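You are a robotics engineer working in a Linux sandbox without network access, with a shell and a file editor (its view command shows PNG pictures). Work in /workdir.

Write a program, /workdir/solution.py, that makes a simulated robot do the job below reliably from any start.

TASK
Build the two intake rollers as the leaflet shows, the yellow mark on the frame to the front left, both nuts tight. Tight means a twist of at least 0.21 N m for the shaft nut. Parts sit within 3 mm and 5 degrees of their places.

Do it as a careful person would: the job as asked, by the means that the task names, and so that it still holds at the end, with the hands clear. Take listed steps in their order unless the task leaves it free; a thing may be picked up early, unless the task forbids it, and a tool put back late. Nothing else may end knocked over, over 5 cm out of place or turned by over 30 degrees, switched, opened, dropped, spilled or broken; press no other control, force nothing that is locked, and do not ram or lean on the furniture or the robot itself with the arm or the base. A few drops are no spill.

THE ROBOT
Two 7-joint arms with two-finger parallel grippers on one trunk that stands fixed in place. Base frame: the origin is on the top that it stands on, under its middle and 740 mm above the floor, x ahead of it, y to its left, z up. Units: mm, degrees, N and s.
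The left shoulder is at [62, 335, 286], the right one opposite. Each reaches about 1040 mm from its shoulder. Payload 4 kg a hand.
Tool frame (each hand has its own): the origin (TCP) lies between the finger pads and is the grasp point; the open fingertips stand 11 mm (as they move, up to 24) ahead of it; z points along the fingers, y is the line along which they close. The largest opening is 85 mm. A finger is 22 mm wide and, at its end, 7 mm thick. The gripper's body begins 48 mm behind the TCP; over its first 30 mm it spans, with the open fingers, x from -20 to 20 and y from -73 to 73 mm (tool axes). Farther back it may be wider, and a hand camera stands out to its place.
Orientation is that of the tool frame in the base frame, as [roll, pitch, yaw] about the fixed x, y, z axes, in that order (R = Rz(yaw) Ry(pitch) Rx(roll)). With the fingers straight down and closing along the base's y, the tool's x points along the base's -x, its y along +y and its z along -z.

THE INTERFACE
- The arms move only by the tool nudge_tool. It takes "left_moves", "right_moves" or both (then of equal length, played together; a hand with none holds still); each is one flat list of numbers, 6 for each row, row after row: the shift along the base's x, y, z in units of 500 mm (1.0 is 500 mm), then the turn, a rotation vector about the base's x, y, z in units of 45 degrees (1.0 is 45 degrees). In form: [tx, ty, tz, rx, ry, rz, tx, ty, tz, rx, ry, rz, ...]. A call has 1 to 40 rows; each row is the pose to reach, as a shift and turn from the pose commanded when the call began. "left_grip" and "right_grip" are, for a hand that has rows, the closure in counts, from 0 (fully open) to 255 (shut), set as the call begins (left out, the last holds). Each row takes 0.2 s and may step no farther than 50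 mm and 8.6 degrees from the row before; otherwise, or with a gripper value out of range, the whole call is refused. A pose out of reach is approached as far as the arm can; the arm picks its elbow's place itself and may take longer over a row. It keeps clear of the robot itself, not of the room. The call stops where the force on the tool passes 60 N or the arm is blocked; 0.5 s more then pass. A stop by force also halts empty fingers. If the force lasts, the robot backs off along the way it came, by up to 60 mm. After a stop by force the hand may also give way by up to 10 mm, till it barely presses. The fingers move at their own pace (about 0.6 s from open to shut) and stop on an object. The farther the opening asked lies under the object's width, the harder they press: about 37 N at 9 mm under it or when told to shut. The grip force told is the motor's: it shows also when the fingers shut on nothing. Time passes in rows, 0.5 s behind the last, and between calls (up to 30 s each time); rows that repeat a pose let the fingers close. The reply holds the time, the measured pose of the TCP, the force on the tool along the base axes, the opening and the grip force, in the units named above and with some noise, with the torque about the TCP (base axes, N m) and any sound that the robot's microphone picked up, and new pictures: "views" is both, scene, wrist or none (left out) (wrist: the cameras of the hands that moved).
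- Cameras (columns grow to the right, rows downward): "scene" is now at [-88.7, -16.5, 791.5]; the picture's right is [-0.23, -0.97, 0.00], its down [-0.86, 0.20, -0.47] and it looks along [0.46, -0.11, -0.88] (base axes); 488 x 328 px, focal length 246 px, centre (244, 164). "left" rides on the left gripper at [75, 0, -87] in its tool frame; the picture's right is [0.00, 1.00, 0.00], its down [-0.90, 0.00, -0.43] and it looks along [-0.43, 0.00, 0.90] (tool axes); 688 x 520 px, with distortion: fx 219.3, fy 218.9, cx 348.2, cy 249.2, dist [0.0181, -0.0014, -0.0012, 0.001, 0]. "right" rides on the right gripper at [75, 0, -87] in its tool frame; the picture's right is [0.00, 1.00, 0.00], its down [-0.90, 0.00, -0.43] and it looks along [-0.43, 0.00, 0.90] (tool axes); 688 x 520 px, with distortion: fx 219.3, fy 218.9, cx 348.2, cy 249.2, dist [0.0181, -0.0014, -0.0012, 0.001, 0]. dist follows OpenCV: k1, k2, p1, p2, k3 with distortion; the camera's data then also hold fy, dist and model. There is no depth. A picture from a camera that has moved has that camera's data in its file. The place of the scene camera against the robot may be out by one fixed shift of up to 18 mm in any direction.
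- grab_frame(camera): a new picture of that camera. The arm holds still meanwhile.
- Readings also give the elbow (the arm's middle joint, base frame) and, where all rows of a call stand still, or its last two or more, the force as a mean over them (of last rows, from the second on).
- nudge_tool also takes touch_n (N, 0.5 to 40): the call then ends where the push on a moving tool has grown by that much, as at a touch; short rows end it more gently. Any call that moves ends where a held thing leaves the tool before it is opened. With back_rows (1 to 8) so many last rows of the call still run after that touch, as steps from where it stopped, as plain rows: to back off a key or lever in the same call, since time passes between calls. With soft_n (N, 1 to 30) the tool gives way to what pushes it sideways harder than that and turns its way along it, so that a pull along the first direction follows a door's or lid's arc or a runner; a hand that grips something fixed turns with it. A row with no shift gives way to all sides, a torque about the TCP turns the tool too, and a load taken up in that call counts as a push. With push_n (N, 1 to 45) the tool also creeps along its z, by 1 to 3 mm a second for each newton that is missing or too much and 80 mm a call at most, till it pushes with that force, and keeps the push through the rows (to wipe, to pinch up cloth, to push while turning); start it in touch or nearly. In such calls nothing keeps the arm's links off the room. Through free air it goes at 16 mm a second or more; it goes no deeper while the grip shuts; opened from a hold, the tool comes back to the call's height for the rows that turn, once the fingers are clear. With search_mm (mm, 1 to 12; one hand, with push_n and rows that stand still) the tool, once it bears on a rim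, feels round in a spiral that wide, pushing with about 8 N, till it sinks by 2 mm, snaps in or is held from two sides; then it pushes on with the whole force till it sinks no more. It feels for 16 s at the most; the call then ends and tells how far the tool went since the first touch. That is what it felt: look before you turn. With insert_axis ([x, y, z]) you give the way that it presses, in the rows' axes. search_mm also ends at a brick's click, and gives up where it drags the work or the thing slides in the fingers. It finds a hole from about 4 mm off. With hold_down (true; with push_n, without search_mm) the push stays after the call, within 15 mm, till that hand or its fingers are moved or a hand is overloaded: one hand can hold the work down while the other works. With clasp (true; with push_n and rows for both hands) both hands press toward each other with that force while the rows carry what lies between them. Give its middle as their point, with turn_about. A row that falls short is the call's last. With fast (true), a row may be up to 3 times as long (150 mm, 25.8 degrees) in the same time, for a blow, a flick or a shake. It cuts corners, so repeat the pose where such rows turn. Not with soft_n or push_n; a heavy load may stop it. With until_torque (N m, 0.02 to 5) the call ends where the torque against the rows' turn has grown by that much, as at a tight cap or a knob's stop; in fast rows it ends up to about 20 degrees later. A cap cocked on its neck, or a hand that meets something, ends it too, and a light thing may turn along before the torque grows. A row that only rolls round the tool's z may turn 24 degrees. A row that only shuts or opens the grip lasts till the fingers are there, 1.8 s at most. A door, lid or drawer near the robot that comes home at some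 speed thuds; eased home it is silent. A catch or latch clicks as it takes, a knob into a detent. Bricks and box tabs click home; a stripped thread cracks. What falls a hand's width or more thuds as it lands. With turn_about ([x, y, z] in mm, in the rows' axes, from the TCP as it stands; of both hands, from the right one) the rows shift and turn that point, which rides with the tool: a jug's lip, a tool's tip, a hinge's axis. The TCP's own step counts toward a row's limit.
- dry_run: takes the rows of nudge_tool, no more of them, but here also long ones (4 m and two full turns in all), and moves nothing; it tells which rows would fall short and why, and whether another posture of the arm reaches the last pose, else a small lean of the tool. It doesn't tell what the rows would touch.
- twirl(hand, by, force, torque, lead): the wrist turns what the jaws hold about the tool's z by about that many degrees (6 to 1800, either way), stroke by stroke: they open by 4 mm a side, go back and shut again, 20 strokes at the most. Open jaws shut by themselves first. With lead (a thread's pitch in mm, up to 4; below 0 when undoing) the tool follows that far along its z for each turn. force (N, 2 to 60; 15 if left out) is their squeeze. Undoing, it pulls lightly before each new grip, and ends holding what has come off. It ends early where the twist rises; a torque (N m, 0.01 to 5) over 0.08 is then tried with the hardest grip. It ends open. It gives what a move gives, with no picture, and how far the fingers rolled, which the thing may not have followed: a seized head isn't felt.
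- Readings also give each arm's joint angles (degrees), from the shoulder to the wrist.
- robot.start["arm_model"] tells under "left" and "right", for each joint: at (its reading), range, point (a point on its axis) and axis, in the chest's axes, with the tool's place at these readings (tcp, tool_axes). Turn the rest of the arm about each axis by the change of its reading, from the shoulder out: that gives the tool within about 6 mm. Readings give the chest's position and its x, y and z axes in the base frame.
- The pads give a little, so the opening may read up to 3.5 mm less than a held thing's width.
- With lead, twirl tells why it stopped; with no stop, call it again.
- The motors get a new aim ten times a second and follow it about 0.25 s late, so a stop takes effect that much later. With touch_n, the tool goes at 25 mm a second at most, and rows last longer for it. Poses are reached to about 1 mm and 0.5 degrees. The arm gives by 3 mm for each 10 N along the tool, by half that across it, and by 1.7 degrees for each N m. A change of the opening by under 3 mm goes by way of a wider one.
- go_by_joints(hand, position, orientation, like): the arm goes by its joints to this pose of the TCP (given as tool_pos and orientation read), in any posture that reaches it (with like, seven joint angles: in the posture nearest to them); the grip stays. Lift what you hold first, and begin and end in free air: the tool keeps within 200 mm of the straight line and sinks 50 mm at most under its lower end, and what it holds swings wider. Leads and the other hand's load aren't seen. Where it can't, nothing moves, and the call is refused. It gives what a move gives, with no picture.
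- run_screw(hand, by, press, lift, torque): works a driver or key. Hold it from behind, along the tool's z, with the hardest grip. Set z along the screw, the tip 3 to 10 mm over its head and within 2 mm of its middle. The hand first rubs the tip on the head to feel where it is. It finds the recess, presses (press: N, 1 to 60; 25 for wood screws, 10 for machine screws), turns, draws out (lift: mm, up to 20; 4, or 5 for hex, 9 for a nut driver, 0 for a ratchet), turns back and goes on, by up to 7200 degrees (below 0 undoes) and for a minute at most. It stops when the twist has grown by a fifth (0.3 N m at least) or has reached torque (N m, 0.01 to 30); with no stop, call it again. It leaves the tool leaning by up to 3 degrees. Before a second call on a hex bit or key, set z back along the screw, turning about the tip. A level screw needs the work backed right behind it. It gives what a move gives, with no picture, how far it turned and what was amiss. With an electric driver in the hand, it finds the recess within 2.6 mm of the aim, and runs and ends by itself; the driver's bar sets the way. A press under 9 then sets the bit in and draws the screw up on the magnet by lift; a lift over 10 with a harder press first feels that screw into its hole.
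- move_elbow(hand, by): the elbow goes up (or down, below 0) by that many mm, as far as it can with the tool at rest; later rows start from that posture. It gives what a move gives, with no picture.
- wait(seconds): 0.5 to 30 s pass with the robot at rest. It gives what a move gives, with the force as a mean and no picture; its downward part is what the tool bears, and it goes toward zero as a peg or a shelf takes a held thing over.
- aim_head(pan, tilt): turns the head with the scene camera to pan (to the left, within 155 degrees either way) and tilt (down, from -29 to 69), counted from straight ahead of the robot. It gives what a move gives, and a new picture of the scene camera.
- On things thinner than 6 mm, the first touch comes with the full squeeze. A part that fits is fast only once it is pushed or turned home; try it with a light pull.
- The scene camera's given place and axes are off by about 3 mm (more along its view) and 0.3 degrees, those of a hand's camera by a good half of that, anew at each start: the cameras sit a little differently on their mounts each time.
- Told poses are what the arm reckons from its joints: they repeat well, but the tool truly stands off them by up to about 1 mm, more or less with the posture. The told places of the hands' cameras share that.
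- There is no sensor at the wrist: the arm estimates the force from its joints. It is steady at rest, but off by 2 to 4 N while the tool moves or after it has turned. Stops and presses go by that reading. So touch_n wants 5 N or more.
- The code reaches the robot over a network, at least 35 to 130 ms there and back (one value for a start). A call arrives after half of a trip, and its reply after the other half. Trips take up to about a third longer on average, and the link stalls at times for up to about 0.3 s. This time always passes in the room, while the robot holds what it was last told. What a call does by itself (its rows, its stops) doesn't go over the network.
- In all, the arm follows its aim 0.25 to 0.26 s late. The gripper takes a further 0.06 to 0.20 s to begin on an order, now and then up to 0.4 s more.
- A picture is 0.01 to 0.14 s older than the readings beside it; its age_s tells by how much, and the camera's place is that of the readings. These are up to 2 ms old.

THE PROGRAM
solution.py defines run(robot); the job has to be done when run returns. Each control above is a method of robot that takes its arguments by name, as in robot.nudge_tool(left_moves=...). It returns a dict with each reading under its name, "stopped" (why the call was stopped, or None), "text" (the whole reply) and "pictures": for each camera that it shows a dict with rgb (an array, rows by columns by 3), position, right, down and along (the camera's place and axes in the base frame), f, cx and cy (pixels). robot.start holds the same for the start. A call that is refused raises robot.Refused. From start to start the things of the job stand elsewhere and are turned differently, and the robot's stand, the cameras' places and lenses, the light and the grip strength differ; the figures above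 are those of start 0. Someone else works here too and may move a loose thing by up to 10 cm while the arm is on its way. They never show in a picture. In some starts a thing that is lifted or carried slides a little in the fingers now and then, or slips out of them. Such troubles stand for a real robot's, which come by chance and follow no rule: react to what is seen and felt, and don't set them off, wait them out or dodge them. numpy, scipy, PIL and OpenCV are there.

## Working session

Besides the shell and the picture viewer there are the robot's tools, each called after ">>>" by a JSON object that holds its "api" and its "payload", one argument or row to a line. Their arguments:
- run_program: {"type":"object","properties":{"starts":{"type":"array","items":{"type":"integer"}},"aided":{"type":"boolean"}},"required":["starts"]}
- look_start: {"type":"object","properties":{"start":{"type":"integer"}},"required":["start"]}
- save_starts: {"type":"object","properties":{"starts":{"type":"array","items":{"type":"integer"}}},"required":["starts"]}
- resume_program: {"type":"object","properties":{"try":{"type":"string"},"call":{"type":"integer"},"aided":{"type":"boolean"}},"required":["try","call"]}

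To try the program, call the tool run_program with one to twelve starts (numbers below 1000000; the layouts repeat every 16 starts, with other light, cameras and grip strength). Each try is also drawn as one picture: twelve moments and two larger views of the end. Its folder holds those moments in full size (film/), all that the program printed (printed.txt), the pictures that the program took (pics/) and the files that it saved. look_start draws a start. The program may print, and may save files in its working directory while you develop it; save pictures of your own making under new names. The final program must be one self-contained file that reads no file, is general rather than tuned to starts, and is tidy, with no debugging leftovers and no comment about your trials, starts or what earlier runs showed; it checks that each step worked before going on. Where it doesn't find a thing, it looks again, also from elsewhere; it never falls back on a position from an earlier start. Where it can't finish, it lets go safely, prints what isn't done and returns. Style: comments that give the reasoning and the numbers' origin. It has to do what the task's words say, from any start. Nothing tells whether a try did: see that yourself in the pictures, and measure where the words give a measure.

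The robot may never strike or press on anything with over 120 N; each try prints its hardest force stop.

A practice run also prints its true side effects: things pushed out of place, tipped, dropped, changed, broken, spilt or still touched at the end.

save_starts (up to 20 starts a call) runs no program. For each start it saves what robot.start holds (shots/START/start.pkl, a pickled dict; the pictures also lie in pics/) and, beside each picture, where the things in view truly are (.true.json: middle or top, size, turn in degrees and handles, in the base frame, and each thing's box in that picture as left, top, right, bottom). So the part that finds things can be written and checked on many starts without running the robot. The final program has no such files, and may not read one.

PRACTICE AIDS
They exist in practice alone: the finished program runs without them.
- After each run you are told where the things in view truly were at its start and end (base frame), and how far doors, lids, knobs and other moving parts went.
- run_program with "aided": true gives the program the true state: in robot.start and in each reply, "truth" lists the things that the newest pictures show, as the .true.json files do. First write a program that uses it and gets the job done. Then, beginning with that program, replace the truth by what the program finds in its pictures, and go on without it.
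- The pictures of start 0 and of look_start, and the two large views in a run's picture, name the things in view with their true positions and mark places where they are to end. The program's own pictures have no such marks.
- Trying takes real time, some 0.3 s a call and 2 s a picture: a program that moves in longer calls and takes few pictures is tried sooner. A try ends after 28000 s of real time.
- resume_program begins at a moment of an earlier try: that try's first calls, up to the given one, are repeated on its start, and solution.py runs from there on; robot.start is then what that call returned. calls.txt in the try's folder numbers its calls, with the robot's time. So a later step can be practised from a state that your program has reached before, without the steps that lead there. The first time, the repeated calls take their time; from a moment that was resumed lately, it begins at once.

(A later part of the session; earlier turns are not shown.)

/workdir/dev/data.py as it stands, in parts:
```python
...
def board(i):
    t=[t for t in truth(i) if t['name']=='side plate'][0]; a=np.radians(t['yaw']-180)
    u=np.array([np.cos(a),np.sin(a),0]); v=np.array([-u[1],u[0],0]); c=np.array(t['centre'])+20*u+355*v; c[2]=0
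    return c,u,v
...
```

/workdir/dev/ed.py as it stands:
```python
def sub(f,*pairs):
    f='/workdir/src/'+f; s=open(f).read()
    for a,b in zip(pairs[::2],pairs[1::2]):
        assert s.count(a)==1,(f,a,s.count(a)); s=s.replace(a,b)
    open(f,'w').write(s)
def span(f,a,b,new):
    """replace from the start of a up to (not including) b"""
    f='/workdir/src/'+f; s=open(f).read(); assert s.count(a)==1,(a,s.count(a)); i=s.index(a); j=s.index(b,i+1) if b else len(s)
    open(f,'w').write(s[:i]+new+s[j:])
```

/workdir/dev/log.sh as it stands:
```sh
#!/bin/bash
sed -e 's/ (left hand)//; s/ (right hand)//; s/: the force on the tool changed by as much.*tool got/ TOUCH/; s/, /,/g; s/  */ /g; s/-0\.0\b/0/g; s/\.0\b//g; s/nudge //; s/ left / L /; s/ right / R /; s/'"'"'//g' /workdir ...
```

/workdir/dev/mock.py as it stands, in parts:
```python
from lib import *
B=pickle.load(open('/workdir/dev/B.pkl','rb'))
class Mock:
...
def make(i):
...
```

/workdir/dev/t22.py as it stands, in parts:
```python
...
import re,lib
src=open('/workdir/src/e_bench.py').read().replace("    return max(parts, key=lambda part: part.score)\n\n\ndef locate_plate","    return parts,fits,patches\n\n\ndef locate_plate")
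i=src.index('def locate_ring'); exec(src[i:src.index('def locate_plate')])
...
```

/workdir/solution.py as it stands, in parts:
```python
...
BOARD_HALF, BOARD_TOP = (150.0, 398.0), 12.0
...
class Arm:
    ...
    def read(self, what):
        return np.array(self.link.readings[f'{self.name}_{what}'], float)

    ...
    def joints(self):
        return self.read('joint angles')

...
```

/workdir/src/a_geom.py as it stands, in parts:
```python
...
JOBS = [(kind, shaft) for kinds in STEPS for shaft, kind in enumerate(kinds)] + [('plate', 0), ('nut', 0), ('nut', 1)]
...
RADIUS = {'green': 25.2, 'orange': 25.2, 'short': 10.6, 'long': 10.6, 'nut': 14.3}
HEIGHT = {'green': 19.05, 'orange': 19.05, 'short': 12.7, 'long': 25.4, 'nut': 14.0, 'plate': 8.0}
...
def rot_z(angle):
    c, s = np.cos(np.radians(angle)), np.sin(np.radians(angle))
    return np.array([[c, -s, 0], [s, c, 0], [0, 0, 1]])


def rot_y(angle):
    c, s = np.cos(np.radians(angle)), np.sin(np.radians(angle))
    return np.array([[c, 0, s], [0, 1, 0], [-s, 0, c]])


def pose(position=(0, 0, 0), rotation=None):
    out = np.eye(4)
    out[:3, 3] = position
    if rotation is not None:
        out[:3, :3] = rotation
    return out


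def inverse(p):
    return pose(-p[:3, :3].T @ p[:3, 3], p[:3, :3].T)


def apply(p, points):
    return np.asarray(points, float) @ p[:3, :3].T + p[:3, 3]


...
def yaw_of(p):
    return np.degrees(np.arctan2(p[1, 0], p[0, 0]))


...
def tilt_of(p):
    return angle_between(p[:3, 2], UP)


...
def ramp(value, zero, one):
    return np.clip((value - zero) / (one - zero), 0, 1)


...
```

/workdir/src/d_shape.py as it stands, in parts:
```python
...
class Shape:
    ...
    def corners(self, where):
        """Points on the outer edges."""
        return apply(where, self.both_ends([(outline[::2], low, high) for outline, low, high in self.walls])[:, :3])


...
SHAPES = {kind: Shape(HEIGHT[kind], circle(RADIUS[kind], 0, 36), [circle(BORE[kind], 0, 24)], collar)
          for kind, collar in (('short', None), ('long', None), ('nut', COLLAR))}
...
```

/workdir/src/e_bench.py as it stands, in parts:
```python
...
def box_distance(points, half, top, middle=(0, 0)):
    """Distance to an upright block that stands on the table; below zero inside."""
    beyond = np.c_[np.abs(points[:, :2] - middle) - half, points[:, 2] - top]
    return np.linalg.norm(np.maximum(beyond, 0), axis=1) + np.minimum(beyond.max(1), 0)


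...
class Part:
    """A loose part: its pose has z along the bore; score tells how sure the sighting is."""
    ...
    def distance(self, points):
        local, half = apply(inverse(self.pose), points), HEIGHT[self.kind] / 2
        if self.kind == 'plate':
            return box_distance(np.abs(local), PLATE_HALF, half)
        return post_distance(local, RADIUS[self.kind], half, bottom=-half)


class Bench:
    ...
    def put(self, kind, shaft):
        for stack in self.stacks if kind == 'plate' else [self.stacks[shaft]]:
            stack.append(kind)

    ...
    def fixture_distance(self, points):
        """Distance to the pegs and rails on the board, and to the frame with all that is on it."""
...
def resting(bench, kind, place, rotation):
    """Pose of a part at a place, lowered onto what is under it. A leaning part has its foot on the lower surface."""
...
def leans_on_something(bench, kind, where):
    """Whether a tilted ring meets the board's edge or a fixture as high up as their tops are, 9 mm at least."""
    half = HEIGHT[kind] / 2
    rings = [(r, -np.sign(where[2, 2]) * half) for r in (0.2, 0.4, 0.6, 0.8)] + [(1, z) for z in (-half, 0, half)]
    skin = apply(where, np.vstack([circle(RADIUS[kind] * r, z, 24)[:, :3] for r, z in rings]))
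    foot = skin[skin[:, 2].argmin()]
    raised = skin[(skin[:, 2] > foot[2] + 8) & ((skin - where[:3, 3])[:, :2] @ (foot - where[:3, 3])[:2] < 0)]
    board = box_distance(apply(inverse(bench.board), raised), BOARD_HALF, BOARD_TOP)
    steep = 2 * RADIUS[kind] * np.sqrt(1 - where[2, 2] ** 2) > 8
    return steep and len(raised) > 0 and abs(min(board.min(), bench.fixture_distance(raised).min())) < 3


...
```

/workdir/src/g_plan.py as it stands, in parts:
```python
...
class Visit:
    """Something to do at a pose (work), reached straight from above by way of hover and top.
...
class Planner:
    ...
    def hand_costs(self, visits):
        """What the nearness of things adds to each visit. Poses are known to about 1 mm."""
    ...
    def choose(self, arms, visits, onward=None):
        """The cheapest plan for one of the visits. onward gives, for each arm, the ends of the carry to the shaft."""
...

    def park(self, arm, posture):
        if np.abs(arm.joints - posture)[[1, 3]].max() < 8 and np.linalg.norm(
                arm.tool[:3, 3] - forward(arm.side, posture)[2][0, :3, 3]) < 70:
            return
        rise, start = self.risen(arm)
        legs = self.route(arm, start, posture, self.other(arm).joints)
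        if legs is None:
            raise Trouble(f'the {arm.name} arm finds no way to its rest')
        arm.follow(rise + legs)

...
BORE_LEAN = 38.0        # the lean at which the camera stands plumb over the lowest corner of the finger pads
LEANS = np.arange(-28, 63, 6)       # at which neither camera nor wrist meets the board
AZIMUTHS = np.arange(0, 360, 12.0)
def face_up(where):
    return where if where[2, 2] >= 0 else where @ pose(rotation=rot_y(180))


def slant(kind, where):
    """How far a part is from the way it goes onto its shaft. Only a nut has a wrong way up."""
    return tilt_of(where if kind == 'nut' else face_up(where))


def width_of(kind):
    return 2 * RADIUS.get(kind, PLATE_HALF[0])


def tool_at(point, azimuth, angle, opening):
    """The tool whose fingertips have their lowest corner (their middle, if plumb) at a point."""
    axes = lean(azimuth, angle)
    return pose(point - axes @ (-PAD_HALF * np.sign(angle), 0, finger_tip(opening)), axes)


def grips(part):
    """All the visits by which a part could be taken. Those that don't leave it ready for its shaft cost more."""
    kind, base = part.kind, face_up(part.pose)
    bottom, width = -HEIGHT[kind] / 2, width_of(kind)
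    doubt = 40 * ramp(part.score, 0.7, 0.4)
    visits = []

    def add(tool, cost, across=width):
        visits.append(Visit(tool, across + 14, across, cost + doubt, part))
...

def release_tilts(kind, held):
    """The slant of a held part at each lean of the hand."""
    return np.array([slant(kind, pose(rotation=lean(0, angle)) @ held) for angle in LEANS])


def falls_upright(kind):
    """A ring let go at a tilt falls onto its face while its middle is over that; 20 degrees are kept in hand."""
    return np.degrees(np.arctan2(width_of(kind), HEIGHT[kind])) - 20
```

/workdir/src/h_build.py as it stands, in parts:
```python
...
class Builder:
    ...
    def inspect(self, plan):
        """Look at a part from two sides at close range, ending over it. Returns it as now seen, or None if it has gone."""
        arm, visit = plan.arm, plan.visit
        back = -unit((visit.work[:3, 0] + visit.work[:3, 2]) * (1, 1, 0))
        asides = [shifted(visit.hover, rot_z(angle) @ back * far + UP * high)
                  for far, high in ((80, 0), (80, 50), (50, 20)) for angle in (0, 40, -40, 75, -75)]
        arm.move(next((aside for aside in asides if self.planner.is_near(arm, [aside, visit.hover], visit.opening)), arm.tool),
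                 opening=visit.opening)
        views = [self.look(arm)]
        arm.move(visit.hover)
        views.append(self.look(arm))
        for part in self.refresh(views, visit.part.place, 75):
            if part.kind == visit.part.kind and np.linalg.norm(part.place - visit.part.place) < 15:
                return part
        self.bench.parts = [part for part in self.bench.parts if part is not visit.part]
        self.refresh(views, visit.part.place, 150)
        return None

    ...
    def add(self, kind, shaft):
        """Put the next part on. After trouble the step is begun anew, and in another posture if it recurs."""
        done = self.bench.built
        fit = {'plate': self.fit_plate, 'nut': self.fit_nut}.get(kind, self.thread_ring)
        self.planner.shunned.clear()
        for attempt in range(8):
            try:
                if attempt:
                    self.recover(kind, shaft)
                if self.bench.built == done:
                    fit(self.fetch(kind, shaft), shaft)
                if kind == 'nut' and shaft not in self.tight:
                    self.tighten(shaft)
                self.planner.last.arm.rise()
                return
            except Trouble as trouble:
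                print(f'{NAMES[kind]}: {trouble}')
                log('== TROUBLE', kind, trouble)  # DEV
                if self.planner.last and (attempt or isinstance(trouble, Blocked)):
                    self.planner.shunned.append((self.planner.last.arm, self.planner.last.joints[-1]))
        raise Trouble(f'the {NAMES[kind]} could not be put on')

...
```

>>> {"api": "resume_program", "payload": {
  "try": "023_start30",
  "call": 63
}}

```text
start 30: the program ran to its end; ended at 124 s after 2 calls; force stops 0; side effects: none; picture: runs/024_start30/film.png
truly, at the start (base frame, mm): long spacer middle [688.0, -336.0, 13.0], turned -136.0 degrees; green intake wheel middle [450.0, -345.0, 21.0], turned -88.0 degrees; short spacer middle [658.0, -396.0, 18.0], turned 157.0 degrees; orange intake wheel middle [455.0, 42.0, 21.0], turned -174.0 degrees; short spacer middle [395.0, 313.0, 11.0], turned -5.0 degrees; green intake wheel middle [650.0, 157.0, 21.0], turned -172.0 degrees; short spacer middle [598.0, -227.0, 18.0], turned -113.0 degrees; short spacer middle [402.0, -21.0, 18.0], turned 29.0 degrees; orange intake wheel middle [675.0, -273.0, 18.0], turned -116.0 degrees; short spacer middle [597.0, -129.0, 18.0], turned 0.0 degrees; green intake wheel middle [359.0, -369.0, 19.0], turned 153.0 degrees; short spacer middle [564.0, 310.0, 6.0], turned 142.0 degrees; orange intake wheel middle [659.0, -42.0, 21.0], turned 3.0 degrees; long spacer middle [569.0, 4.0, 24.0], turned 13.0 degrees; side plate middle [495.0, -465.0, 26.0], turned 180.0 degrees; shaft nut middle [444.0, 223.0, 19.0], turned -115.0 degrees
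truly, at the end (base frame, mm): long spacer middle [688.0, -336.0, 13.0], turned -136.0 degrees; green intake wheel middle [450.0, -345.0, 21.0], turned -88.0 degrees; short spacer middle [658.0, -396.0, 18.0], turned 157.0 degrees; orange intake wheel middle [455.0, 42.0, 21.0], turned -174.0 degrees; short spacer middle [395.0, 313.0, 11.0], turned -5.0 degrees; green intake wheel middle [650.0, 157.0, 21.0], turned -172.0 degrees; short spacer middle [598.0, -227.0, 18.0], turned -113.0 degrees; short spacer middle [402.0, -21.0, 18.0], turned 29.0 degrees; orange intake wheel middle [675.0, -273.0, 18.0], turned -116.0 degrees; short spacer middle [597.0, -129.0, 18.0], turned 0.0 degrees; green intake wheel middle [359.0, -369.0, 19.0], turned 153.0 degrees; orange intake wheel middle [659.0, -42.0, 21.0], turned 3.0 degrees; long spacer middle [569.0, 4.0, 24.0], turned 13.0 degrees; side plate middle [495.0, -465.0, 26.0], turned -180.0 degrees; shaft nut middle [444.0, 223.0, 19.0], turned -115.0 degrees; shaft nut middle [455.0, 171.0, 19.0], turned -105.0 degrees
EXC Blocked('the arm was stopped: stopped (left hand): the held thing left the tool; the commanded pose is now the measured one')
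```

```bash
cd /workdir && dev/log.sh 024_start30 | cut -c1-160
```

```text
[11.8 23.7 1.2 96 -22.4 69.7 -60.7]
#64 REFUSED go_by_joints go_by_joints was refused: it found no way there; nothing moved
#65 t124 go_by L -> [455.9 124.1 212.8] F [1.7 0.4 -0.2] op 18.80 [8.4 -13.8 8.5 14.2 2.3 -14.5 -42.1] heard: thud stopped: the held thing left the tool; the co
Traceback (most recent call last):
 File "solution.py",line 1205,in swing
 reply = self.link.call(go_by_joints,hand=self.name,position=tool[:3,3].tolist(),
 File "solution.py",line 2066,in _logged
 r = _call(self,control,**k)
 File "solution.py",line 1110,in call
 raise Blocked(f{control} was refused: {refusal}) from None
<run_path>.Blocked: go_by_joints was refused: it found no way there; nothing moved

During handling of the above exception,another exception occurred:

Traceback (most recent call last):
 File "solution.py",line 2104,in run
 (experiment if experiment in globals() else _run)(robot)
 ~~~~~~~~~~~~~~~~~~~~~~~~~~~~~~~~~~~~~~~~~~~~~~~~~~~^^^^^^^
 File "solution.py",line 2112,in experiment
 arm.swing(np.array([-18,58,-35,66,-27,88,118.]))
 ~~~~~~~~~^^^^^^^^^^^^^^^^^^^^^^^^^^^^^^^^^^^^^^^^^^^^^
 File "solution.py",line 1211,in swing
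 self.swing(stop,splits - 1)
 ~~~~~~~~~~^^^^^^^^^^^^^^^^^^
 File "solution.py",line 1214,in swing
 raise Blocked(fthe arm was stopped: {reply["stopped"]})
<run_path>.Blocked: the arm was stopped: stopped: the held thing L the tool; the commanded pose is now the measured one

== end 65 real 5
```

```bash
cd /workdir && for r in 023_start28 023_start17 023_start19; do dev/log.sh $r | grep -v -E "TRUE|shares|travel" | grep -B3 "slipped" | grep -v -E "TROUBLE|pic" | cut -c1-110; done; echo; for r in runs/02[01]_*; do dev/log.sh $(basename $r) | grep -E "^held|slipped|^#.*thud" | grep -B2 slipped | grep -v -E "slipped|^--" | sed -e 's/moved.*//; s/F \[.*//' | tr '\n' ' '; echo; done
```

```text
held nut [2.5 -0.2 19.2] moved [0.3 0 -0.5] [0 0 0] 0.63
#64 t134 go_by L -> [556.4 184.5 227.9] F [-0.4 0.3 -2.4] op 27.50 [-1.7 0 -2.7 0.2 1.3 -1.4 -0.5]
#65 t136 L 5 [0 0.2 -132.8 -0.1 0.2 -0.1] -> [556.1 185.3 95.1] F [-0.5 0.5 -1] op 16.80 heard: thud
--
held nut [1.2 0.1 18.7] moved [0.2 -0.1 0.2] [0 0 0] 0.76
#203 t371 go_by R -> [564.8 151.3 228.3] F [1.1 0.8 -1.3] op 18.80 [-0.4 0.1 -1 -0.5 1.1 0 -0.2] heard: thud
--
held nut [1.5 -0.3 18.6] moved [-0.2 0.1 0.1] [0 0 0] 0.73
#286 t512 go_by R -> [286.2 -89.8 186.8] F [-1 0.4 -1.7] op 27.50 [0.6 0.5 0.8 -0.7 0.1 0.3 0.1]
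#287 t517 go_by R -> [323.5 -89 228.3] F [-0.1 1.6 -1.3] op 20.00 [0.9 0.4 1.2 -0.8 0 0.3 0.3] heard: thud sto
--
held nut [-7.1 -0.7 20.4] moved [-0.1 -0.2 0.1] [0 0 0] 0.69
#332 t591 go_by R -> [484.6 -4 341.5] F [-1.1 1.6 -1] op 28.00 [-0.9 0.5 -1.5 -0.3 1 -0.3 -0.5]
#333 t593 go_by R -> [568.1 189.3 227.5] F [-0.2 1.8 -1.6] op 18.80 [0.2 0.2 0.6 -0.3 -0.5 0.4 0.3] heard: thu
held nut [1.8 -0.4 18.8] moved [-0.1 0.1 -0.2] [0 0 0] 0.80
#270 t456 go_by L -> [530.5 147.8 236.4] F [1.4 2 -2.3] op 18.70 [6.3 1 1.8 -1.5 3.4 -2.1 -3.1] heard: thud st
--
held nut [-8.4 1.1 19.2] moved [0.8 0.7 0] [0.2 0.2 0] 0.63
#295 t496 R 9 [0 -0.1 176.6 -0.1 0 0.2] -> [530.4 115.9 228.4] F [0 -0.9 -1] op 18.70 heard: thud
held nut [1.7 0.1 18.9] moved [0.2 -0.6 0] [0.9 0.5 0] 0.66
#197 t360 R 9 [0 0.5 183.6 -0.2 0 0] -> [510.8 -103 170] F [0.7 -0.5 0.4] op 18.80 stopped in row 7: the held 


held plate [0.7 -0.2 16.6]  #312 t515 go_by R -> [519.4 -11.3 226.2]  


held short [-8.8 0.1 22.4]  held long [2.4 0.3 17.7]  

held green [-7.6 0.4 17.2]  held green [-9.6 0.5 20.5]  held short [1.5 0.2 18.2]  #299 t520 go_by L -> [589.7 11.2 214.1]  held nut [1 0.7 20.7]  #429 t901 L 3 [0 0 76.9 0 0 0] -> [752.5 229.8 176.4]  
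held short [-7.6 0 20.8]  #184 t338 go_by L -> [519.2 105.8 227.6]  held short [-8.5 -0.5 20.6]  #240 t440 R 9 [0.2 0.4 195.2 0 -0.3 0] -> [500.7 -332.7 227.8]  held long [-11.6 -0.3 25.9]  held long [-11.2 -0.2 24.8]  

held orange [-7.3 -0.3 16.1]  #261 t455 L 9 [0.2 0 187.3 0 0 -0.2] -> [492.4 -202.8 227.7]  
held short [-8.7 0.1 21.5]  held short [-8.2 0.2 20.5]  #77 t142 L 9 [0.2 -0.2 190 0.1 0 0.5] -> [322.9 -325.5 228.1]  
```

```bash
cd /workdir && cat > /tmp/e.py <<'EOF'
import sys; sys.path.insert(0,'/workdir/dev')
from ed import *
span('g_plan.py','def grips(part):','def release_tilts','''def grips_on_face(part):
    """(tool, width across the fingers, cost) for a part that stands on a face or leans."""
    kind, base, width = part.kind, face_up(part.pose), width_of(part.kind)
    # From the part's lower face to the fingers; higher grips clear pegs and the board's edge but hold less.
    lifts = {'plate': (-4, 2), 'short': (2.5, 5), 'long': (8, 14.5), 'nut': (3.5, 6)}.get(kind, (3, 10.5))
    # Where there is no room for the lean that the shaft asks for, any will do to bring the part out into the open.
    azimuths, leans, ahead = AZIMUTHS - yaw_of(base), {BORE_LEAN: 0, 15: 60, 0: 60, -22: 80, 56: 80}, 0
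    if kind == 'plate':
        azimuths, leans = (90, -90), {0: 0}
    elif slant(kind, part.pose) > 90:
        # The hand can't swing through half a turn at the board, so a nut on its head is first put on its rim.
        lifts, leans, ahead = (2, 4.5), {LEANS[-1]: 80, 0: 120, -22: 130}, 3
    elif kind == 'nut':
        leans = {0: 0, BORE_LEAN: 60, -22: 80, 56: 80}
    for azimuth, lift, angle in product(azimuths, lifts, leans):
        point = rot_z(azimuth) @ (ahead * np.sign(angle), 0, lift - HEIGHT[kind] / 2)
        yield base @ tool_at(point, azimuth, angle, width), width, leans[angle] + 15 * (lift > lifts[0])


def grips_on_side(part):
    """The same for a ring on its side. Taken with the camera low and then leant the other way, it comes up onto its
    face. Where there is no room for that, even a grip by its faces will do to bring it out."""
    kind, bore = part.kind, part.pose[:3, 2]
    heading = np.degrees(np.arctan2(bore[1], bore[0]))
    under = min(RADIUS[kind] - 2.1, 14)         # how far the fingers reach below its middle
    quarters = (0, 180, 90, 270) if tilt_of(face_up(part.pose)) > 70 else (0, 180)
    for quarter, angle, aside, lift in product(quarters, (-22, -10, 0, 20, 40), (0, -5, 5), (0, 3)):
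        across = HEIGHT[kind] if quarter % 180 else width_of(kind)
        point = part.place + rot_z(heading + quarter) @ (aside - 7 * np.sign(angle), 0, lift - under)
        tool = tool_at(point, heading + quarter, angle, across)
        tilt = release_tilts(kind, inverse(tool) @ part.pose).min()
        yield tool, across, (55 + tilt / 2 if tilt < falls_upright(kind) else 110) + abs(aside) + 2 * lift


def grips(part):
    """All the visits by which a part could be taken. Those that don't leave it ready for its shaft cost more."""
    tilt = 0 if part.kind == 'plate' else tilt_of(face_up(part.pose))
    doubt = 40 * ramp(part.score, 0.7, 0.4)
    visits = []
    for tool, across, cost in [*(grips_on_face(part) if tilt < 70 else ()), *(grips_on_side(part) if tilt > 30 else ())]:
        visits.append(Visit(tool, across + 14, across, cost + doubt, part))
        visits.append(Visit(tool, across + 8, across, cost + doubt + 14, part, top=0))      # for tight corners
    return visits


''')
EOF
python3 /tmp/e.py
cat > dev/t26.py <<'EOF'
from mock import *
rng=np.random.default_rng(1)
i=int(sys.argv[1])
for kind,n,rot in (('short',4,0),('short',12,90),('green',6,0),('nut',15,0),('nut',15,180)):
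    m,b=make(i); b.bench.parts=[]
    for k,s in JOBS[:n]: b.bench.put(k,s)
    print(kind,n,rot); t=time.time(); cnt=0
    for x in (-60,-42,-28,0,28,42,60):
        row=''
        for y in range(-112,113,16):
            pl=apply(b.bench.frame,(x,y,0)); p=Part(kind,resting(b.bench,kind,pl,rot_z(rng.uniform(0,360))@rot_y(rot)))
            if b.bench.fixture_distance(np.vstack([SHAPES[kind].corners(p.pose),p.place])).min()<-0.5: row+='   #'; continue
            b.bench.parts=[p]; cnt+=1
            try: plan=b.planner.choose(b.arms,grips(p)); row+='%4.0f'%b.planner.hand_costs([plan.visit])[0]
            except Trouble: row+='   X'
        print(row)
    print('cpu %.1f each'%((time.time()-t)/cnt))
EOF
cd dev; export OMP_NUM_THREADS=1; python3 t26.py 1 > /tmp/a & python3 t26.py 12 > /tmp/b; wait; paste /tmp/a /tmp/b
```

```text
short 4 0	short 4 0
   0  15  13  15  15  13  17  13  17  13  15  15  13  15   0	   0  14  18  18  18  18  18  16  18  18  18  18  15  11   0
  13   #  14  14  18  14  14  14  14  14  18  14  14   #  12	  10   0  14  17  39  14  14  14  14  14  16  17  14   0  18
  14   #  42   #   # 146  18  14 120 147   #   #   X   #  14	  13  14  19   #   #  29  19  14  18 106   #   #  18  14  13
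  14   #   #   #   #   #   X  30   X   #   #   #   #   #  14	  13  89   #   #   #   #   X  20   X   #   #   #   #   #  13
  14   #  40   #   #  72  18  14  80 146   #   #  42   #  14	  13  14  18   #   #   X  15  14  62  29   #   #   X   #  13
  12   #  14 106  44  14  14  14  19  14 164  14  14   #  13	  15   7  14  17  16  14  14  14  14  14  39  17  14  14  13
   0  18  13  15  15  13  13  13  13  13  15  15  13  19   1	   0  11  15  18  18  18  18  18  18  18  18  18  18   4  19
cpu 0.4 each	cpu 0.4 each
short 12 90	short 12 90
   6   0  38   9  11  11  30  17  11  18  54  46  19   3   0	   5   6   8  42  19  35  12  42  30   9   4   3   6   8  14
  10   #  20   4   3  20  16  16   4   4   3   9   3   #   0	   0   2   4   5  19   5  25   4  16  18  16   1  16   0  10
   0   #   4   #   #   #  16  36   X 134   #   # 165   #   7	  16   4   9   #   #   #   X  32   4   X   #   #   4   4   0
   3   #   #   #   #   #  72   X   X   #   #   #   #   #   0	  17   3   #   #   #   #  74   X   X   #   #   #   #   #  11
   0   #  17   #   #   #   X   X   X 141   #   #   X   #   1	   0  19   7   #   # 114  16  20  17   X   #   #  16   #  17
   2   #  19   4   4  16   1  16  16  21  18  16   4   #   0	   0  17   1   0  20  16  19  18   4   1   4   4   6  18  10
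   0   7  15  53  19  90  20  19  20  13  16  18  16   1   2	  18   2  18   0  10   8   9  15   0   9 103   0  16  17  13
cpu 0.2 each	cpu 0.2 each
green 6 0	green 6 0
   #   #   #   #   #   #   #   #   #   #   #   #   #   #   4	   0   #   #   #   #   #   #   #   #   #   #   #   #   #   0
   #   #   #   #   #   #  12  12  12   #   #   #   #   #   #	   #   0   #   #   #   #  12  12  12   #   #   #   #   0   #
   #   #   #   #   #   #   #  12   #   #   #   #   #   #   #	   #   #   #   #   #   #   #  12   #   #   #   #   #   #   #
   #   #   #   #   #   #   #  20   #   #   #   #   #   #   #	   #   #   #   #   #   #   #  19   #   #   #   #   #   #   #
   #   #   #   #   #   #   #  12   #   #   #   #   #   #   #	   #   #   #   #   #   #   #  15   #   #   #   #   #   #   #
   #   #   #   #   #   #  12  12  16   #   #   #   #   #   #	   #   0   #   #   #   #  12  12  12   #   #   #   #   6   #
   0   #   #   #   #   #   #   #   #   #   #   #   #   #   0	   0   #   #   #   #   #   #   #   #   #   #   #   #   #  12
cpu 0.4 each	cpu 0.4 each
nut 15 0	nut 15 0
   9  18  24  38  52  65  19  16  15  61 101 101  50  14   4	   9  19  19  50  50  50  19  19  19  61  50  50  50  14   4
  22   #  10  10  12  10  10  20  10  10  12  10  10   #  16	  22   0  10  12  17  10  10  17  10  10  10  12  10   0  16
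  20   #   #   #   #   # 140  10 142   #   #   #   #   #  72	  19  10   #   #   #   # 125  11  78   #   #   #   #  10  72
  20   #   #   #   #   #   X   X   X   #   #   #   #   #  20	  19  19   #   #   #   #   X   X   X   #   #   #   #   #  19
  20   #   #   #   #   # 137  33   X   #   #   #   #   #  72	  18  10   #   #   #   #   X  11  17   #   #   #   #   #  72
  22   #  10  18  37  10  10  19  10  11  68  10  10   #  16	  22   0  10  12  10  14  10  30  10  10  17  12  11  10  16
   9  18   X   X   X   X  19  13  15  61   X   X  50  14   4	   9  18   4   9   9   9  19  19  19  61  18  18  50  14   4
cpu 0.3 each	cpu 0.3 each
nut 15 180	nut 15 180
   0  14   X   X   X   X  20  16  15  61   X   X  50  14   0	   0   0   X   X   X   X  20  19  19  61   X   X  50   3   0
   0   #  16   X   X  19  19  25  19  19   X   X  16   #   0	   0   0  16  70   X  33  16  17  19  16   X  85  16   0   0
   0   #   #   #   #   #   X   X   X   #   #   #   #   #   0	  11  16   #   #   #   #   X 107  78   #   #   #   #  16  10
   0   #   #   #   #   #   X   X   X   #   #   #   #   #   0	   9  16   #   #   #   #   X   X   X   #   #   #   #   #  21
   0   #   #   #   #   #   X   X   X   #   #   #   #   #   0	   3  16   #   #   #   #   X  16  16   #   #   #   #   #  21
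   1   #  16   X   X  16  19  24  19  16   X   X  16   #   1	   3   2  16  16  16  16  16  16  16  16  16  16  16  16  21
   0   0   X   X   X   X  20  13  15  61   X   X  50  14  11	   0   0   9  15  15  15  15  15  15  15  15  15  67  14   5
cpu 0.2 each	cpu 0.2 each
```

```bash
cd /workdir && cat > /tmp/e.py <<'EOF'
import sys; sys.path.insert(0,'/workdir/dev')
from ed import *
sub('g_plan.py','{LEANS[-1]: 80, 0: 120, -22: 130}, 3','{LEANS[-1]: 80, LEANS[0]: 90, 0: 120, -12: 120, 15: 120}, 3',
'{0: 0, BORE_LEAN: 60, -22: 80, 56: 80}','{0: 0, 15: 60, -12: 60, BORE_LEAN: 60, -22: 80, 56: 80}',
'''    def park(self''','''    def shun(self):
        """Make the posture of the last plan dearer."""
        self.shunned.append((self.last.arm, self.last.joints[-1]))

    def park(self''')
sub('h_build.py','self.planner.shunned.append((self.planner.last.arm, self.planner.last.joints[-1]))','self.planner.shun()',
'''        self.bench.parts = [part for part in self.bench.parts if part is not visit.part]
''','''        if visit.part in self.bench.parts:      # its place is hidden from this side
            self.planner.shun()
            self.bench.parts.remove(visit.part)
''')
sub('e_bench.py','''    """Whether a tilted ring meets the board's edge or a fixture as high up as their tops are, 9 mm at least."""''',
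'''    """Whether a tilted ring meets the board's edge, a fixture or another part 8 mm up or more: none is lower."""''',
'''    board = box_distance(apply(inverse(bench.board), raised), BOARD_HALF, BOARD_TOP)
    steep = 2 * RADIUS[kind] * np.sqrt(1 - where[2, 2] ** 2) > 8
    return steep and len(raised) > 0 and abs(min(board.min(), bench.fixture_distance(raised).min())) < 3
''','''    gaps = [box_distance(apply(inverse(bench.board), raised), BOARD_HALF, BOARD_TOP), bench.fixture_distance(raised)]
    gaps += [part.distance(raised) for part in bench.parts if part.distance(where[None, :3, 3])[0] > 3]
    steep = 2 * RADIUS[kind] * np.sqrt(1 - where[2, 2] ** 2) > 8
    return steep and len(raised) > 0 and abs(np.min(gaps)) < 3
''')
EOF
python3 /tmp/e.py; cat src/c_fixed.py; awk 'length>120 && !/# DEV$/ {print FILENAME": "FNR": "length}' src/*.py; python3 dev/build.py final; python3 -m pyflakes solution.py 2>&1 | head; python3 - <<'EOF'
import re
s=open('/workdir/solution.py').read()
names=set(re.findall(r'\b[A-Z][A-Z_]{2,}\b',s))|set(re.findall(r'def (\w+)',s))
print([n for n in names if len(re.findall(r'\b'+n+r'\b',s))<2])
EOF
```

```text
# ---------------------------------------------------------------------------------------------------------------------
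# Finding the board, the frame and the leaflet
# ---------------------------------------------------------------------------------------------------------------------

WOOD_EDGE = np.array([0.8, 0.0, -0.5])      # the mix of R, G, B that falls from the board's top to all around it


def best_rectangle(values, xs, ys, half, rim, yaws):
    """Pose of the rectangle whose inside stands out most from its rim in a map of values."""
    cell = xs[1] - xs[0]
    span = np.arange(-int((np.hypot(*half) + rim) / cell), int((np.hypot(*half) + rim) / cell) + 1) * cell
    offsets = lattice(span, span, [0])
    best = (-np.inf, None)
    for yaw in yaws:
        outside = (np.abs(offsets @ rot_z(yaw))[:, :2] - half).max(1).reshape(len(span), -1)
        inner, outer = outside < 0, (outside >= 0) & (outside < rim)
        kernel = inner / inner.sum() - outer / outer.sum()
        score = cv2.filter2D(values.reshape(len(xs), -1), -1, kernel, borderType=cv2.BORDER_CONSTANT)
        i, j = np.unravel_index(score.argmax(), score.shape)
        if score[i, j] > best[0]:
            best = (score[i, j], pose((xs[i], ys[j], 0), rot_z(yaw)))
    return best[1]


def facing(views, where, patch, measure):
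    """Of a pose and its half turn, the one under which the patch shows more of a colour measure."""
    choices = [where, where @ pose(rotation=rot_z(180))]
    return max(choices, key=lambda p: mean_over(views, apply(p, patch), measure).mean())


def yellowness(rgb):
    return tints(rgb)[1]


def find_board(views):
    """The board is the big rectangle of wood colour on the grey table; its white label marks its front."""
    xs, ys = np.arange(-100, 1100, 8.0), np.arange(-850, 850, 8.0)
    wood = mean_over(views, lattice(xs, ys, [BOARD_TOP]), lambda rgb: np.clip(yellowness(rgb), -0.1, 0.5))
    where = best_rectangle(wood, xs, ys, BOARD_HALF, 40, np.arange(-90, 90, 3))
    where, share = fit_outline(views, where, unhidden(rectangle(BOARD_HALF, BOARD_TOP, 12)), FLAT, (9, 5, 3, 2), WOOD_EDGE)
    if share < 0.2:
        raise Trouble('the kit board is not in sight')
    label = lattice([LABEL[0] - 3, LABEL[0] + 3], np.linspace(-50, 50, 21), [BOARD_TOP])
    return facing(views, where, label, lambda rgb: rgb[..., 2])


def balance(view, board, otherwise):
    """Take colour cast and exposure out of a picture by the board's wood, or as in this camera's last picture."""
    points = apply(board, lattice(np.linspace(-140, 120, 14), np.linspace(-390, 390, 40), [BOARD_TOP]))
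    view.gain = np.ones(3, np.float32)
    colours = view.colours(points[view.sees(points)])
    red, yellow = tints(colours * otherwise)
    colours = colours[(np.abs(red - 0.2) < 0.13) & (np.abs(yellow - 0.42) < 0.24)]
    view.gain = (WOOD / np.median(colours, 0) if len(colours) > 25 else otherwise).astype(np.float32)
    return view.gain


def frame_outline(view, where):
    """The silhouette of the frame's foot: the lower edge of the walls that face the camera, the upper of the others."""
    rows = rectangle(FRAME_HALF, FRAME_TOP, 3)
    sight = apply(inverse(where), view.position) - rows[:, :3]
    rows[sight[:, 0] * rows[:, 4] > sight[:, 1] * rows[:, 3], 2] = BOARD_TOP
    return unhidden(rows)(view, where)


def find_frame(views, board, before=None):
    """The frame's foot is the grey rectangle on the wood. The yellow mark tells which shaft is which; once wheels may
    hide it, the frame's pose before does."""
    xs, ys = np.arange(-200, 200, 3.0), np.arange(-440, 440, 3.0)
    points = lattice(xs, ys, [FRAME_TOP])
    grey = mean_over(views, apply(board, points), lambda rgb: ramp(np.abs(yellowness(rgb) - 0.1), 0.3, 0.1))
    grey *= (np.abs(points[:, :2]) < BOARD_HALF).all(1)
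    guesses = [board @ best_rectangle(grey, xs, ys, FRAME_HALF, 20, np.arange(-90, 90, 3))]
    if before is not None:
        guesses += [shifted(before, by) for by in lattice((-8, 0, 8), (-8, 0, 8), [0])]
    where, share = max((fit_outline(views, guess, frame_outline, FLAT, (5, 3, 2, 2), -WOOD_EDGE) for guess in guesses),
                       key=lambda fit: fit[1])
    log('frame', share)  # DEV
    if share < (0.15 if before is None else 0.45):      # far views of two cameras agree less well than a close one
        raise Trouble('the frame is not in sight')
    if before is not None:
        return pose(where[:3, 3], rot_z(yaw_of(before) + wrap(yaw_of(where) - yaw_of(before), 180)))
    mark = lattice(MARK[0] + np.array([-3, 0, 3]), MARK[1] + np.linspace(-10, 10, 5), [FRAME_TOP])
    return facing(views, where, mark, yellowness)


SHEET = np.array([(SHEET_FOOT, -SHEET_HALF, 5.5), (SHEET_FOOT, SHEET_HALF, 5.5),
                  (SHEET_HEAD, SHEET_HALF, SHEET_TOP), (SHEET_HEAD, -SHEET_HALF, SHEET_TOP)])


def find_leaflet(views, board):
    """The leaflet stands behind the board. Its print makes it the one busy surface there, so search for the pose
    whose sheet covers the most detail, then settle it on its edges."""
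    across, upward = [a.reshape(-1, 1) for a in np.meshgrid(np.linspace(0.04, 0.96, 9), np.linspace(0.05, 0.85, 6))]
    face = SHEET[0] + across * (SHEET[1] - SHEET[0]) + upward * (SHEET[3] - SHEET[0])
    places = lattice(np.arange(-480, -200, 14), np.arange(-280, 281, 14), [0])
    yaws = np.arange(-40, 41, 5)
    points = apply(board, np.stack([places[:, None] + face @ rot_z(yaw).T for yaw in yaws]).reshape(-1, len(face), 3))
    edge = apply(board, rectangle(np.add(BOARD_HALF, 10), BOARD_TOP, 20)[:, :3])
    total, count = 0.0, 0.5
    for view in views:
        grey = cv2.GaussianBlur(np.log(view.rgb[..., 1] + 20), (0, 0), 1.0)
        detail = cv2.GaussianBlur(ramp(np.abs(grey - cv2.medianBlur(grey, 5)), 0.004, 0.02), (0, 0), 5.0)
        busy = ramp(detail, 0.02, 0.15) - 0.5
        outline = view.project(edge[view.sees(edge)]).astype(np.int32)
        if len(outline) > 2:
            cv2.fillConvexPoly(busy, cv2.convexHull(outline), -0.5)
        seen = view.sees(points)
        total, count = total + seen * sample(busy, view.project(points)), count + seen
    score = (total / count).mean(1)
    fits = []
    for index in np.argsort(-score)[:12:2]:
        guess = board @ pose(places[index % len(places)], rot_z(yaws[index // len(places)]))
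        fits.append(fit_outline(views, guess, unhidden(polygon(SHEET, step=10)), FLAT, (16, 12, 8, 5, 3, 2),
                                np.full(3, 1 / 3)))
    where, share = max(fits, key=lambda fit: fit[1])
    if share < 0.12:
        raise Trouble('the leaflet is not in sight')
    return where


def pad_outline(side):
    """Edges of a fully open finger's pad in tool axes: the grey carrier's side and the rubber face (22 x 37.5 mm)."""
    lines = [((11, 1.3, 5), (11, 1.3, -26)), ((11, 1.3, -26.5), (11, 7.5, -26.5)), ((10.5, 0.5, 8), (10.5, 7.5, 8)),
             ((6, 0, 11), (-6, 0, 11)), ((-11, 0, 5), (-11, 0, -22))]
    return np.vstack([polygon(np.add(line, (0, 42.6, 0)) * (1, side, 1), step=1, closed=False) for line in lines])


def mount_offset(pictures, tool):
    """Where a hand camera truly sits against its told place, from its own open fingers. The pictures are averaged,
    which washes the background out; tool is the pose at the last of them."""
    view = View(dict(pictures[-1], rgb=np.mean([picture['rgb'] for picture in pictures], 0)))
    outline = np.vstack([pad_outline(-1), pad_outline(1)])
    across = np.arange(-8.4, 8.5, 0.7)
    shifts = lattice(across, across, np.arange(-18, 18.1)) @ view.axes      # it is off most along its view
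    guess = shifted(tool, shifts[edge_match(view, tool, outline[::2], shifts).argmax()])
    seen, share = fit_outline([view], guess, lambda *_: outline, SHIFT, (2, 1.5, 1.5))
    return view.axes @ (tool[:3, 3] - seen[:3, 3]) if share > 0.4 else np.zeros(3)


src/c_fixed.py: 40: 123
src/e_bench.py: 147: 132
src/e_bench.py: 154: 122
src/e_bench.py: 285: 130
src/e_bench.py: 351: 125
src/e_bench.py: 422: 124
src/f_arm.py: 139: 122
src/g_plan.py: 89: 123
src/g_plan.py: 146: 124
src/g_plan.py: 190: 122
src/g_plan.py: 293: 121
src/h_build.py: 109: 123
src/h_build.py: 114: 127
src/h_build.py: 129: 121
src/h_build.py: 222: 122
src/h_build.py: 235: 122
src/h_build.py: 258: 123
src/h_build.py: 428: 121
src/h_build.py: 505: 121
2041 lines
python3.13: No module named pyflakes
['LEVEL', 'BORDER_REPLICATE', 'BORDER_CONSTANT', 'INTER_LINEAR', 'ZYZ', 'INTER_NEAREST', 'MORPH_OPEN', 'INTER_CUBIC', 'MARK_HALF', 'run']
```

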